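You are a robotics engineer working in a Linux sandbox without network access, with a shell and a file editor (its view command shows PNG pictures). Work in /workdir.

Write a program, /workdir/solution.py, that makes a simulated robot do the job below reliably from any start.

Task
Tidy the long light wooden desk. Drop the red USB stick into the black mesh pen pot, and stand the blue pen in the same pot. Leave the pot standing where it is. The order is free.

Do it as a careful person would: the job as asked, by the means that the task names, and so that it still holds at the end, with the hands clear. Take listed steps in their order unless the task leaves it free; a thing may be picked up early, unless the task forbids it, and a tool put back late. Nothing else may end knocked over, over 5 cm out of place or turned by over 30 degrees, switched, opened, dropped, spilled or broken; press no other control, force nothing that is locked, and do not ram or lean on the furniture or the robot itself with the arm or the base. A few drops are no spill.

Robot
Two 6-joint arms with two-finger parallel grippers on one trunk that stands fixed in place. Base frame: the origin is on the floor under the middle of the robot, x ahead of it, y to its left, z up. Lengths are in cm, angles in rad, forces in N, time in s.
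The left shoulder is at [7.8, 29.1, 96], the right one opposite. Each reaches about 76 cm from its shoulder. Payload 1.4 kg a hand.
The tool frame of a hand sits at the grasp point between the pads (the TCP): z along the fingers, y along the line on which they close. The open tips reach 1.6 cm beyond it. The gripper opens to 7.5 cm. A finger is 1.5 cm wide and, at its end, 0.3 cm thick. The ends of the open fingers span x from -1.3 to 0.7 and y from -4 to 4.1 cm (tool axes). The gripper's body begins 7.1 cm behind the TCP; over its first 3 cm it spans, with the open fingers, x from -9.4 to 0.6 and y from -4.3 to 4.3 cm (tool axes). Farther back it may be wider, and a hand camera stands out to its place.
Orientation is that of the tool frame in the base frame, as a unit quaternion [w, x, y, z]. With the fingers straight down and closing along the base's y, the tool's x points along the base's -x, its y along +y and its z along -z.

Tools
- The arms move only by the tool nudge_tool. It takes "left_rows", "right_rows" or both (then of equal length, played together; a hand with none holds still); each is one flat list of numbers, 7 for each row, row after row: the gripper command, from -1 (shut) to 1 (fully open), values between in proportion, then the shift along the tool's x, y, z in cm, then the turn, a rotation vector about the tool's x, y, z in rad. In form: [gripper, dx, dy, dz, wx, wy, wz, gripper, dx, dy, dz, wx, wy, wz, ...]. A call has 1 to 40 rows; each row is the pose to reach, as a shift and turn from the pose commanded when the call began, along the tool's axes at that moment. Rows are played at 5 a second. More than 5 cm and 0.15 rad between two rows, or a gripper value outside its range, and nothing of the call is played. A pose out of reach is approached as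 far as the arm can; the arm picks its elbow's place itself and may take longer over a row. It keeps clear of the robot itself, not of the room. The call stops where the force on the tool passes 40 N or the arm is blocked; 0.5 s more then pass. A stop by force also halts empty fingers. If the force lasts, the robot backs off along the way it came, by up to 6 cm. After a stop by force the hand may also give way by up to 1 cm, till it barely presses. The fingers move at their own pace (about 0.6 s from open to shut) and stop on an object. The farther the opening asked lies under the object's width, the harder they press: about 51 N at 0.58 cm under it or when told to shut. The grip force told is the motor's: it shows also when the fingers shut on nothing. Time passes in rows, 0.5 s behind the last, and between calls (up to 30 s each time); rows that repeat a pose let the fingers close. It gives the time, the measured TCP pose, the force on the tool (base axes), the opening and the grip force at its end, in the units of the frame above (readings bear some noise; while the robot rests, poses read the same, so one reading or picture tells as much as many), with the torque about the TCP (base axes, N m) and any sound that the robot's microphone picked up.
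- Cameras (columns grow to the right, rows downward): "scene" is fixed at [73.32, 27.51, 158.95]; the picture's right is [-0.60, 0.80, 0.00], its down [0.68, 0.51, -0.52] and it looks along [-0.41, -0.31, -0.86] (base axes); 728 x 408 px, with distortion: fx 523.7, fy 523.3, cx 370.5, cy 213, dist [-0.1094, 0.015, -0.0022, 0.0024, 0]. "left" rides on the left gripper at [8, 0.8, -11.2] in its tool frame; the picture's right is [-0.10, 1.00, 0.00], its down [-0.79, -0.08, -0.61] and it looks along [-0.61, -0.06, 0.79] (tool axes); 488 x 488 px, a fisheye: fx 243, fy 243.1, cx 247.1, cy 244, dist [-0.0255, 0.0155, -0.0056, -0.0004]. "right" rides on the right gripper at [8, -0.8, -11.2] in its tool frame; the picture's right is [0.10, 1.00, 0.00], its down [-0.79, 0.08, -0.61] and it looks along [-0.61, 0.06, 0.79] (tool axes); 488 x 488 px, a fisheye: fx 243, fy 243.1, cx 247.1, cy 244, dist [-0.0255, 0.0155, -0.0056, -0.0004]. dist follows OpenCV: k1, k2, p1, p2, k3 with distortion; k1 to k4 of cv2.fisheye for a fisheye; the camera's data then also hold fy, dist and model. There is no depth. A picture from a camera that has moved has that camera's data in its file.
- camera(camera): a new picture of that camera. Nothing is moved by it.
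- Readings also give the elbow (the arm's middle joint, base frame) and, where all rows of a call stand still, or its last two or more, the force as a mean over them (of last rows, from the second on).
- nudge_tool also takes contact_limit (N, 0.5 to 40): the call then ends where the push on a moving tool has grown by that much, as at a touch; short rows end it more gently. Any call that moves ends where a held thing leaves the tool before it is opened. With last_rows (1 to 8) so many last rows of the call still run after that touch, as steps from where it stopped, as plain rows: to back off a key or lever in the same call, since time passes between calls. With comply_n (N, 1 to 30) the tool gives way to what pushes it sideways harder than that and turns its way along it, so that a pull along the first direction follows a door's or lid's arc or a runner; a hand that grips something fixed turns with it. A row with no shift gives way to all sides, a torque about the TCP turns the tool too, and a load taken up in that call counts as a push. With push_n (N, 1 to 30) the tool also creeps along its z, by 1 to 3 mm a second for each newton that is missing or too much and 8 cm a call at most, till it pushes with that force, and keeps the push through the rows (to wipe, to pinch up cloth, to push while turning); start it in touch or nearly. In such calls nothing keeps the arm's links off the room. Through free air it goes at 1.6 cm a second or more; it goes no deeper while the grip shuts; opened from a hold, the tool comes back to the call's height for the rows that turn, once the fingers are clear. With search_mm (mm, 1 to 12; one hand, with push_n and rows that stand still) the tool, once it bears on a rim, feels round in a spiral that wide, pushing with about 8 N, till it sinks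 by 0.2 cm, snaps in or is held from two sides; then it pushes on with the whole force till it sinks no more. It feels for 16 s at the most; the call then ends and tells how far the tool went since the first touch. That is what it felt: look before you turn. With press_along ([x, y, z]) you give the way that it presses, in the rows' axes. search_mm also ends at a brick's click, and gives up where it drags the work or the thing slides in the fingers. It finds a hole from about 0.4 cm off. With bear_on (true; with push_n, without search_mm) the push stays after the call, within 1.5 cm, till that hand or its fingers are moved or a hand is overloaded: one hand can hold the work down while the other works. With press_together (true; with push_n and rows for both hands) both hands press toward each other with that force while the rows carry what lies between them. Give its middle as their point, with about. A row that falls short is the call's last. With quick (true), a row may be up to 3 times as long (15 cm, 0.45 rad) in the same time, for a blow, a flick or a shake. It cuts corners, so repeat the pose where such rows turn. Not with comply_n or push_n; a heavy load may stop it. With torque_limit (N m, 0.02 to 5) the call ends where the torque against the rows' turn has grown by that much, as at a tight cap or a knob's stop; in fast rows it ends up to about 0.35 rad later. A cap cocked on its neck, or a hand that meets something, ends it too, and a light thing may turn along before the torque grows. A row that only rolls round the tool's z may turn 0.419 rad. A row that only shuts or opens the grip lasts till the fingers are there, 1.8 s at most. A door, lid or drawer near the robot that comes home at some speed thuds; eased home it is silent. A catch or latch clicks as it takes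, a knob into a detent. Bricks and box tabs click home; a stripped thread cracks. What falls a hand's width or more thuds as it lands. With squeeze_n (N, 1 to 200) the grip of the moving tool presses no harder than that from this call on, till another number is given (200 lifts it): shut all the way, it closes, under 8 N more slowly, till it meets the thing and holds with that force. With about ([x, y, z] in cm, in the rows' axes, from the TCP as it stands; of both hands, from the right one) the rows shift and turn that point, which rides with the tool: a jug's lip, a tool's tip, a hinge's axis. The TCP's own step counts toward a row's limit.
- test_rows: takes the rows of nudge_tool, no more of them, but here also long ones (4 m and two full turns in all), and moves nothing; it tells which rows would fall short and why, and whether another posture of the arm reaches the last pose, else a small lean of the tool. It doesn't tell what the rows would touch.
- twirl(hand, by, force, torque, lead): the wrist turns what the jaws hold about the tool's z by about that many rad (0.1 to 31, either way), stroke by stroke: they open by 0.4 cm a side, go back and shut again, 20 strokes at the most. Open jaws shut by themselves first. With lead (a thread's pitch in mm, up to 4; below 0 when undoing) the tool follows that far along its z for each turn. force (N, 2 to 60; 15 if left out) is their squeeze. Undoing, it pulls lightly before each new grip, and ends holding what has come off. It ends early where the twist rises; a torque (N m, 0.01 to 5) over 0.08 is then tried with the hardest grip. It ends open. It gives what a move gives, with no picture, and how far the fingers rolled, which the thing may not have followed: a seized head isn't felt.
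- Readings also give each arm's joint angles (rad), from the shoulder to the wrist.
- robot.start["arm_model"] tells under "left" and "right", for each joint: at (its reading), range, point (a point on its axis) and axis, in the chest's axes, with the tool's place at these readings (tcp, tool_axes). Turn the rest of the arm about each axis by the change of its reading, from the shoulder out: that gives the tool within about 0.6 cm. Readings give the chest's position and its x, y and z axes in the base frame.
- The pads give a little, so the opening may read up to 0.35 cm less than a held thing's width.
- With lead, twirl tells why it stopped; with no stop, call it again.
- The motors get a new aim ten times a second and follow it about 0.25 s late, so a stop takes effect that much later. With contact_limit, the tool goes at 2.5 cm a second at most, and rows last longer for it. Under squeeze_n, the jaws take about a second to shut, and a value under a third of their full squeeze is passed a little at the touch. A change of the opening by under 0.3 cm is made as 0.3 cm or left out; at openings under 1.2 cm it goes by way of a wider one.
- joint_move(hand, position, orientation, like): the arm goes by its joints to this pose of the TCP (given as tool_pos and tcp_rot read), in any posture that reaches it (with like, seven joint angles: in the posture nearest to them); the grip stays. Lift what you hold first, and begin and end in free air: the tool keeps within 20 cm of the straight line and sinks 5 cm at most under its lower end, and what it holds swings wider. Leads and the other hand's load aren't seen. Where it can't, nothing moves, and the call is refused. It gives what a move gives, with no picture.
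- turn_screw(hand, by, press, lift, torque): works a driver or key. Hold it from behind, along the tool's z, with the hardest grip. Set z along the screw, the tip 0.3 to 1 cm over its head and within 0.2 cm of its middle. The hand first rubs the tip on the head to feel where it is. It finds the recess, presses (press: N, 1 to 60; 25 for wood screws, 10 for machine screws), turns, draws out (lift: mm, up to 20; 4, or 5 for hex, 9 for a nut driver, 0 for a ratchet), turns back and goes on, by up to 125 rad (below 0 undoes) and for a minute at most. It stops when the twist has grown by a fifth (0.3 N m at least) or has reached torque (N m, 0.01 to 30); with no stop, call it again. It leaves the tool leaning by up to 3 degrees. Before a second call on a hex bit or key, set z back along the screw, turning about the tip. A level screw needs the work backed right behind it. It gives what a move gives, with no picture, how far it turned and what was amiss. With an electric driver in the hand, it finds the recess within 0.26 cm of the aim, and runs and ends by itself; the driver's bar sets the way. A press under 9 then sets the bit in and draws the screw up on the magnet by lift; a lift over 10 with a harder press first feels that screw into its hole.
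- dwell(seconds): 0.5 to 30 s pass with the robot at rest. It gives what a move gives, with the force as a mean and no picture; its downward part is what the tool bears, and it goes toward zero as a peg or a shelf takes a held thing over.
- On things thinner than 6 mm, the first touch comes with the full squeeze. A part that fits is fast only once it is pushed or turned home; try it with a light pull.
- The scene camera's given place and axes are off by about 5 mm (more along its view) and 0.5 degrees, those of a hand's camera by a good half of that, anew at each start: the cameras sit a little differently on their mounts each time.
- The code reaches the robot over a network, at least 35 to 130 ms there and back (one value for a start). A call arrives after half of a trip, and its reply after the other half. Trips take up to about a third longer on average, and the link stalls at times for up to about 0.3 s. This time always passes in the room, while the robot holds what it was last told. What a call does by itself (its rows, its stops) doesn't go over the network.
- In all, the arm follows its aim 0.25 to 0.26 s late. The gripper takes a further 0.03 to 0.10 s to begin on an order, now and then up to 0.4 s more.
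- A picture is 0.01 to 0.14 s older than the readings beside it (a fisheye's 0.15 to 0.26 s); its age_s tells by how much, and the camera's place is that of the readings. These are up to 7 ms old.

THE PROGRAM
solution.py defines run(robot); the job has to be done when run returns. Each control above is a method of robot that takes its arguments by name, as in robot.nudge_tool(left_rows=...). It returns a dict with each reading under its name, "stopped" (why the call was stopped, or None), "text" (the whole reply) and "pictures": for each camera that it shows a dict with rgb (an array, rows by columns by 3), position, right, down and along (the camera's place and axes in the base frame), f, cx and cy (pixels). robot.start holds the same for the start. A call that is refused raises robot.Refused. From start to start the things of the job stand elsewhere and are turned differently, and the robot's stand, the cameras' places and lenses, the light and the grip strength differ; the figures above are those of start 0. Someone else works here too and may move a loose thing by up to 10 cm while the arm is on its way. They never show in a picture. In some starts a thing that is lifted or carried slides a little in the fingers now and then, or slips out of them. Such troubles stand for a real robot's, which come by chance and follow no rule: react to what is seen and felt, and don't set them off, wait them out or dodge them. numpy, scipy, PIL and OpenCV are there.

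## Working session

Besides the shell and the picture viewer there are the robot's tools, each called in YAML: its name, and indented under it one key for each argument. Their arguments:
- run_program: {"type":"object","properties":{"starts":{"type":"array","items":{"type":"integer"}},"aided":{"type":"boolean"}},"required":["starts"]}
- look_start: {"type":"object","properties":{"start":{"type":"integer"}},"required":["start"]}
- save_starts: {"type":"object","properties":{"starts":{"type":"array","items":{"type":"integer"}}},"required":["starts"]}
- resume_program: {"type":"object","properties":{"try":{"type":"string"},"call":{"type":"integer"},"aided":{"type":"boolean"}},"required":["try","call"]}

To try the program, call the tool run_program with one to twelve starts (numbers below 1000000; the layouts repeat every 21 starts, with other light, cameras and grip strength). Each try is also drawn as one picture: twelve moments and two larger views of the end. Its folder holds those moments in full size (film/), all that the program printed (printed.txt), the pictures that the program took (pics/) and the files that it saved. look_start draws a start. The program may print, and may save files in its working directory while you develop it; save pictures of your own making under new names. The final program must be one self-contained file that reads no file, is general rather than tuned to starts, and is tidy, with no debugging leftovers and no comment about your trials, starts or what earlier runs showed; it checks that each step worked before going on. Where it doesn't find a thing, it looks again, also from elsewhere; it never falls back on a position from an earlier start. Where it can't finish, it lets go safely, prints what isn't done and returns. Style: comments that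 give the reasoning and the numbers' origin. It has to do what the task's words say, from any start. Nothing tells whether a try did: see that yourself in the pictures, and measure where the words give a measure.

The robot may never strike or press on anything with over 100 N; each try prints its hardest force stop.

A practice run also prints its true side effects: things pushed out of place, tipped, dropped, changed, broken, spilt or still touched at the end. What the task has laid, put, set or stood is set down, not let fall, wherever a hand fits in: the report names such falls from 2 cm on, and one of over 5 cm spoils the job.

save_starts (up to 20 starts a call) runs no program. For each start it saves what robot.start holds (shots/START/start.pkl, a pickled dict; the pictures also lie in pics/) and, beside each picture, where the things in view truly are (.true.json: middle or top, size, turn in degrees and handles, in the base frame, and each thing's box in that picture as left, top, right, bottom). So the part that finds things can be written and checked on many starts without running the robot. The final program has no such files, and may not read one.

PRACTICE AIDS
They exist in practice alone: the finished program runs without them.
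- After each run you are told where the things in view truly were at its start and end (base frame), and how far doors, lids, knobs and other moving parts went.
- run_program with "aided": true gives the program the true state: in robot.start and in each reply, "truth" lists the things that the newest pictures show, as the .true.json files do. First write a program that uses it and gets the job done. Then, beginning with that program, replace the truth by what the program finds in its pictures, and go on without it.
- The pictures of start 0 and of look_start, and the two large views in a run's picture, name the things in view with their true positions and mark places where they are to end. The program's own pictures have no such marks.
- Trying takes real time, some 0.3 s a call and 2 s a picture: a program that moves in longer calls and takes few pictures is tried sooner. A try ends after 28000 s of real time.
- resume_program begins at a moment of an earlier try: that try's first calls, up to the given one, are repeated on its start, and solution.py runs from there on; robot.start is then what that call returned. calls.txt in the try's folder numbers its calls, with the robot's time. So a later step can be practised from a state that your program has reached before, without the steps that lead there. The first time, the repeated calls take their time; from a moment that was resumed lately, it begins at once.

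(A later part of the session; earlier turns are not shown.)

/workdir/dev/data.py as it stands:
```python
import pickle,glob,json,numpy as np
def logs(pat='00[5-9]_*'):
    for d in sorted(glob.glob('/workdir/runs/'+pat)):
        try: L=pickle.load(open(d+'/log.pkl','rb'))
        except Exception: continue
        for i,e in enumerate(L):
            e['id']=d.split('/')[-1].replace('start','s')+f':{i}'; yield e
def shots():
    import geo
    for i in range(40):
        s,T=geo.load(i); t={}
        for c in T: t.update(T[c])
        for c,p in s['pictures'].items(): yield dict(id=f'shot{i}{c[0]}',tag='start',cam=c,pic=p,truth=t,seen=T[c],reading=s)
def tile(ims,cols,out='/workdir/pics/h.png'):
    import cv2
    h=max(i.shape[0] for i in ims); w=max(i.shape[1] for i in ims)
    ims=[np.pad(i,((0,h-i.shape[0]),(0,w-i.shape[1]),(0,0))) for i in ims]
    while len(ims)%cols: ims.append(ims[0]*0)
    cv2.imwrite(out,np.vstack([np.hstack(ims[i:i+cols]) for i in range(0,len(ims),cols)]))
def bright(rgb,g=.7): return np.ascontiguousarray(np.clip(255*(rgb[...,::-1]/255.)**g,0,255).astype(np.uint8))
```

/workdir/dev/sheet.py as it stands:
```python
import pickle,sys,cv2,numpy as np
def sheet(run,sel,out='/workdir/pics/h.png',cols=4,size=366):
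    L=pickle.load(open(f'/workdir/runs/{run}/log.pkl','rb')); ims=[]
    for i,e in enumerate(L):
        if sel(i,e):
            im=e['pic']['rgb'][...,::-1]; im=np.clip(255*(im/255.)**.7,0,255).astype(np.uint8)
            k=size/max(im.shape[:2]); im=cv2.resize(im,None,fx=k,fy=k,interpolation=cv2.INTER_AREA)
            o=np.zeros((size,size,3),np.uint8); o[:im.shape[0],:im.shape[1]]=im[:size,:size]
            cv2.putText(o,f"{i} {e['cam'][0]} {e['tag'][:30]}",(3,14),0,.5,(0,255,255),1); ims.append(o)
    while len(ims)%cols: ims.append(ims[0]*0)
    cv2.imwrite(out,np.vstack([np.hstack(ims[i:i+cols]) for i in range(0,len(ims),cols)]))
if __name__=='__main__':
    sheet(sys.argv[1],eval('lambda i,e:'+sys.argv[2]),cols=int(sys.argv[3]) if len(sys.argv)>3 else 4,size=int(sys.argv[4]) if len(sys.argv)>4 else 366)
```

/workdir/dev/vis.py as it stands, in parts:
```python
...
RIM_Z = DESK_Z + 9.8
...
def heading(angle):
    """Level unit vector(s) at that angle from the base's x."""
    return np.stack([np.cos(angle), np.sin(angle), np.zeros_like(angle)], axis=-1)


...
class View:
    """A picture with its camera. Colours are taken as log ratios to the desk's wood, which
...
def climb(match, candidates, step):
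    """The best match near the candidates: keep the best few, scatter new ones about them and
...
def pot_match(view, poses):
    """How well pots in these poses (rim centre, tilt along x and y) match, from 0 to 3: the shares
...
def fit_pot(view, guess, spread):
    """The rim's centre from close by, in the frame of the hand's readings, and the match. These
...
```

View /workdir/pics/h.png

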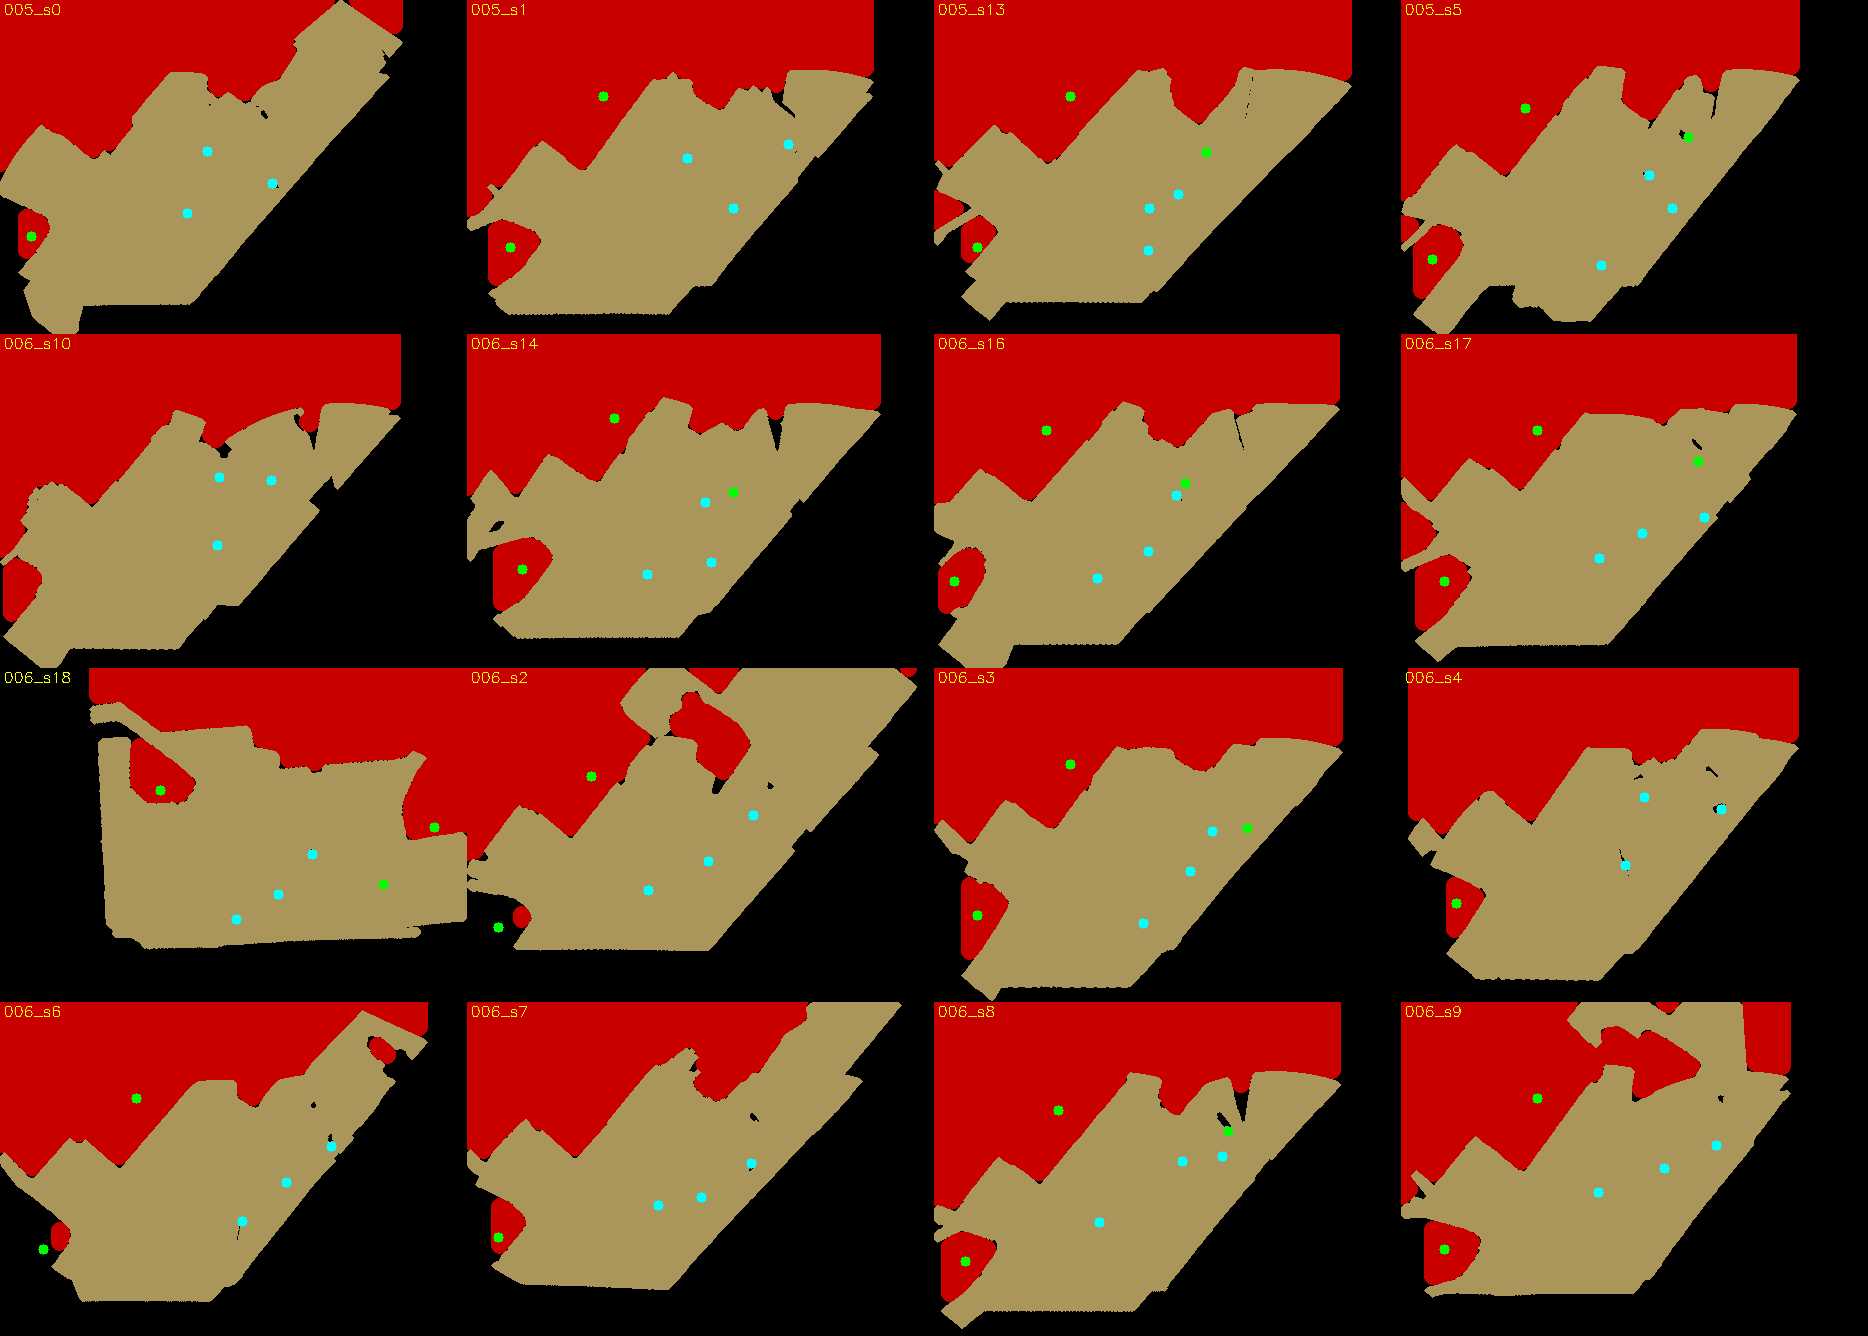

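```bash
cd /workdir/dev; cat t_pot3.py; grep -h "robot\]" /workdir/runs/00[5-9]*/printed.txt | sed 's/[0-9.]\+/N/g' | sort | uniq -c | sort -rn | head; nproc
cat > t_pot4.py <<'E'
import data,numpy as np,time
from vis import *
from multiprocessing import Pool
def fit2(view, guess, spread):
    scale = np.array([spread, spread, min(spread, 1.5), 0.06, 0.06])
    start = np.array([*guess, 0, 0])
    def match(poses):
        return pot_match(view, poses) - 0.01 * np.sum(((poses - start) / scale) ** 2, axis=1)
    poses = start + scale * np.random.default_rng(0).normal(size=(12000, 5))
    return climb(match, poses, np.array([0.5, 0.5, 0.5, 0.04, 0.04]))
def f(e):
    v=View(e['pic']); T=np.array(e['truth']['pen pot']['centre']); T[2]=RIM_Z
    a,sa=fit_pot(v,T,2.5); b,sb=fit2(v,T,5.); g=T+9*heading(np.random.default_rng(len(e['id'])).uniform(0,6.3)); c,sc=fit2(v,g,5.); d,sd=fit_pot(v,g,2.5)
    return e['id'],e['tag'],round(sa,2),np.linalg.norm(a[:2]-T[:2]).round(1),'wide',round(sb,2),np.linalg.norm(b[:3]-a[:3]).round(1),'moved',round(sc,2),np.linalg.norm(c[:3]-a[:3]).round(1),'narrow',round(sd,2),np.linalg.norm(d[:3]-a[:3]).round(1)
es=[e for e in data.logs('00[5-8]*') if e['cam']!='scene' and e['tag'].split('_')[-1] in('look','high')]
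R=Pool().map(f,es)
for tag in('usb_look','pen_look'):
    rs=[r for r in R if r[1]==tag]; print(tag,len(rs))
    for r in rs:
        if r[6]>.5 or r[9]>.5 or r[2]<1.7: print('  ',*r)
rs=[r for r in R if r[1].endswith('high')]; print('high',len(rs))
for r in sorted(rs,key=lambda r:-r[5]):
    if r[6]>.8 or r[3]>3: print('  ',*r[:7])
print([r[5] for r in sorted(rs,key=lambda r:-r[5])])
E
OMP_NUM_THREADS=1 python t_pot4.py
```

```text
import data,vis,cv2,numpy as np,time,sys,base
from vis import *
from t_pot import draw
ims=[]; E={}
for e in data.logs('00[56]*'):
    if e['cam']=='scene' or e['tag'] not in ('pen_grip','pen_lift','pen_look','pen_over','pen_part','pen_last'): continue
    pose=base.pose(e['reading'],e['cam']); t=e['truth']['pen']
    if e['tag']=='pen_grip':
        ax=heading(np.radians(t['yaw'])); sense=int(np.sign(ax@pose[1][:,0])); lead=sense*ax@pose[1]; lead[1]=0; lead=unit(lead)
        held=Held(PEN,np.array([-.1,0,1])+lead*(7.1-(2.2 if sense>0 else 2.5)),lead,sense); continue
    v=View(e['pic'])
    h,sc,ch=pen_in_hand(v,pose,held)
    txt=f"{e['id']:11s} {e['tag']} sense {sense:2d} pen {sc:.2f} slide {ch[0]:.1f} swing {np.degrees(ch[1]):.0f} side {ch[2]:.1f} skew {np.degrees(ch[3]):.0f}"
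    if e['tag']=='pen_lift': print(txt); continue
    if e['tag']=='pen_look': H=h
    T=np.array(e['truth']['pen pot']['centre']); T[2]=RIM_Z
    if e['tag']=='pen_look': p,s=fit_pot(v,T,2.0); look=p
    else: p,s=fit_pot(v,look[:3],1.0)
    err=(p[:3]-(pose[0]+pose[1]@H.centre))-(T-np.array(t['centre']))
    err0=(p[:3]-(pose[0]+pose[1]@held.centre))-(T-np.array(t['centre']))
    errl=(look[:3]-(pose[0]+pose[1]@H.centre))-(T-np.array(t['centre']))
    E.setdefault(e['tag'],[]).append([err,err0,errl])
    print(txt,'| pot',round(s,2),np.degrees(p[3:]).round(),'err',err.round(1),'nominal',err0.round(1),'look',errl.round(1))
    ims.append(draw(e,v,p,f"{e['id']} {e['tag']}\n{s:.2f}",225))
for k,v in E.items(): v=np.array(v); print(k,'rms',np.sqrt((v**2).mean(0)).round(2).tolist(),'max',np.abs(v).max(0).round(1).tolist())
data.tile(ims,8)
      8    [robot] N stopped in row N (left hand): the held thing left the tool; the commanded pose is now the measured one
      4    [robot] N heard: thud
      3    [robot] N stops so far: N, the hardest at N N
      1    [robot] N stopped in row N (right hand): the held thing left the tool; the commanded pose is now the measured one
2
usb_look 25
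pen_look 15
   005_s0:26 pen_look 1.19 0.3 wide 1.19 0.1 moved 1.15 0.3 narrow 1.02 11.8
high 65
   006_s4:13 pen_high 1.31 4.7 wide 1.37 0.5
   007_s2:26 pen_high 1.18 2.0 wide 1.37 6.5
   008_s5:19 pen_high 1.07 9.0 wide 1.24 3.9
   005_s5:21 pen_high 1.16 2.1 wide 1.21 6.2
   006_s16:19 pen_high 0.65 1.6 wide 1.2 14.3
   007_s5:25 pen_high 1.06 8.6 wide 1.16 3.4
   006_s16:25 pen_high 0.35 0.7 wide 1.15 15.5
   006_s2:25 pen_high 0.65 1.1 wide 1.15 18.0
   006_s4:6 usb_high 1.14 0.5 wide 1.14 3.7
   005_s0:6 usb_high 0.31 6.0 wide 0.75 1.2
   008_s7:13 usb_high 0.24 3.2 wide 0.39 12.6
[np.float64(2.8), np.float64(2.73), np.float64(2.7), np.float64(2.68), np.float64(2.68), np.float64(2.65), np.float64(2.65), np.float64(2.65), np.float64(2.65), np.float64(2.64), np.float64(2.62), np.float64(2.61), np.float64(2.57), np.float64(2.55), np.float64(2.55), np.float64(2.51), np.float64(2.5), np.float64(2.47), np.float64(2.47), np.float64(2.47), np.float64(2.42), np.float64(2.41), np.float64(2.37), np.float64(2.34), np.float64(2.33), np.float64(2.31), np.float64(2.29), np.float64(2.29), np.float64(2.24), np.float64(2.21), np.float64(2.17), np.float64(2.15), np.float64(2.15), np.float64(2.15), np.float64(2.14), np.float64(2.12), np.float64(2.06), np.float64(2.02), np.float64(1.85), np.float64(1.83), np.float64(1.76), np.float64(1.66), np.float64(1.58), np.float64(1.55), np.float64(1.52), np.float64(1.46), np.float64(1.45), np.float64(1.41), np.float64(1.39), np.float64(1.37), np.float64(1.37), np.float64(1.25), np.float64(1.25), np.float64(1.24), np.float64(1.23), np.float64(1.23), np.float64(1.21), np.float64(1.2), np.float64(1.16), np.float64(1.15), np.float64(1.15), np.float64(1.14), np.float64(0.75), np.float64(0.7), np.float64(0.39)]
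```

```bash
cd /workdir/dev; python sheet.py 005_start0 "e['tag'].startswith('pen') and e['cam']!='scene'" 5 366
```

```text
(no output)
```

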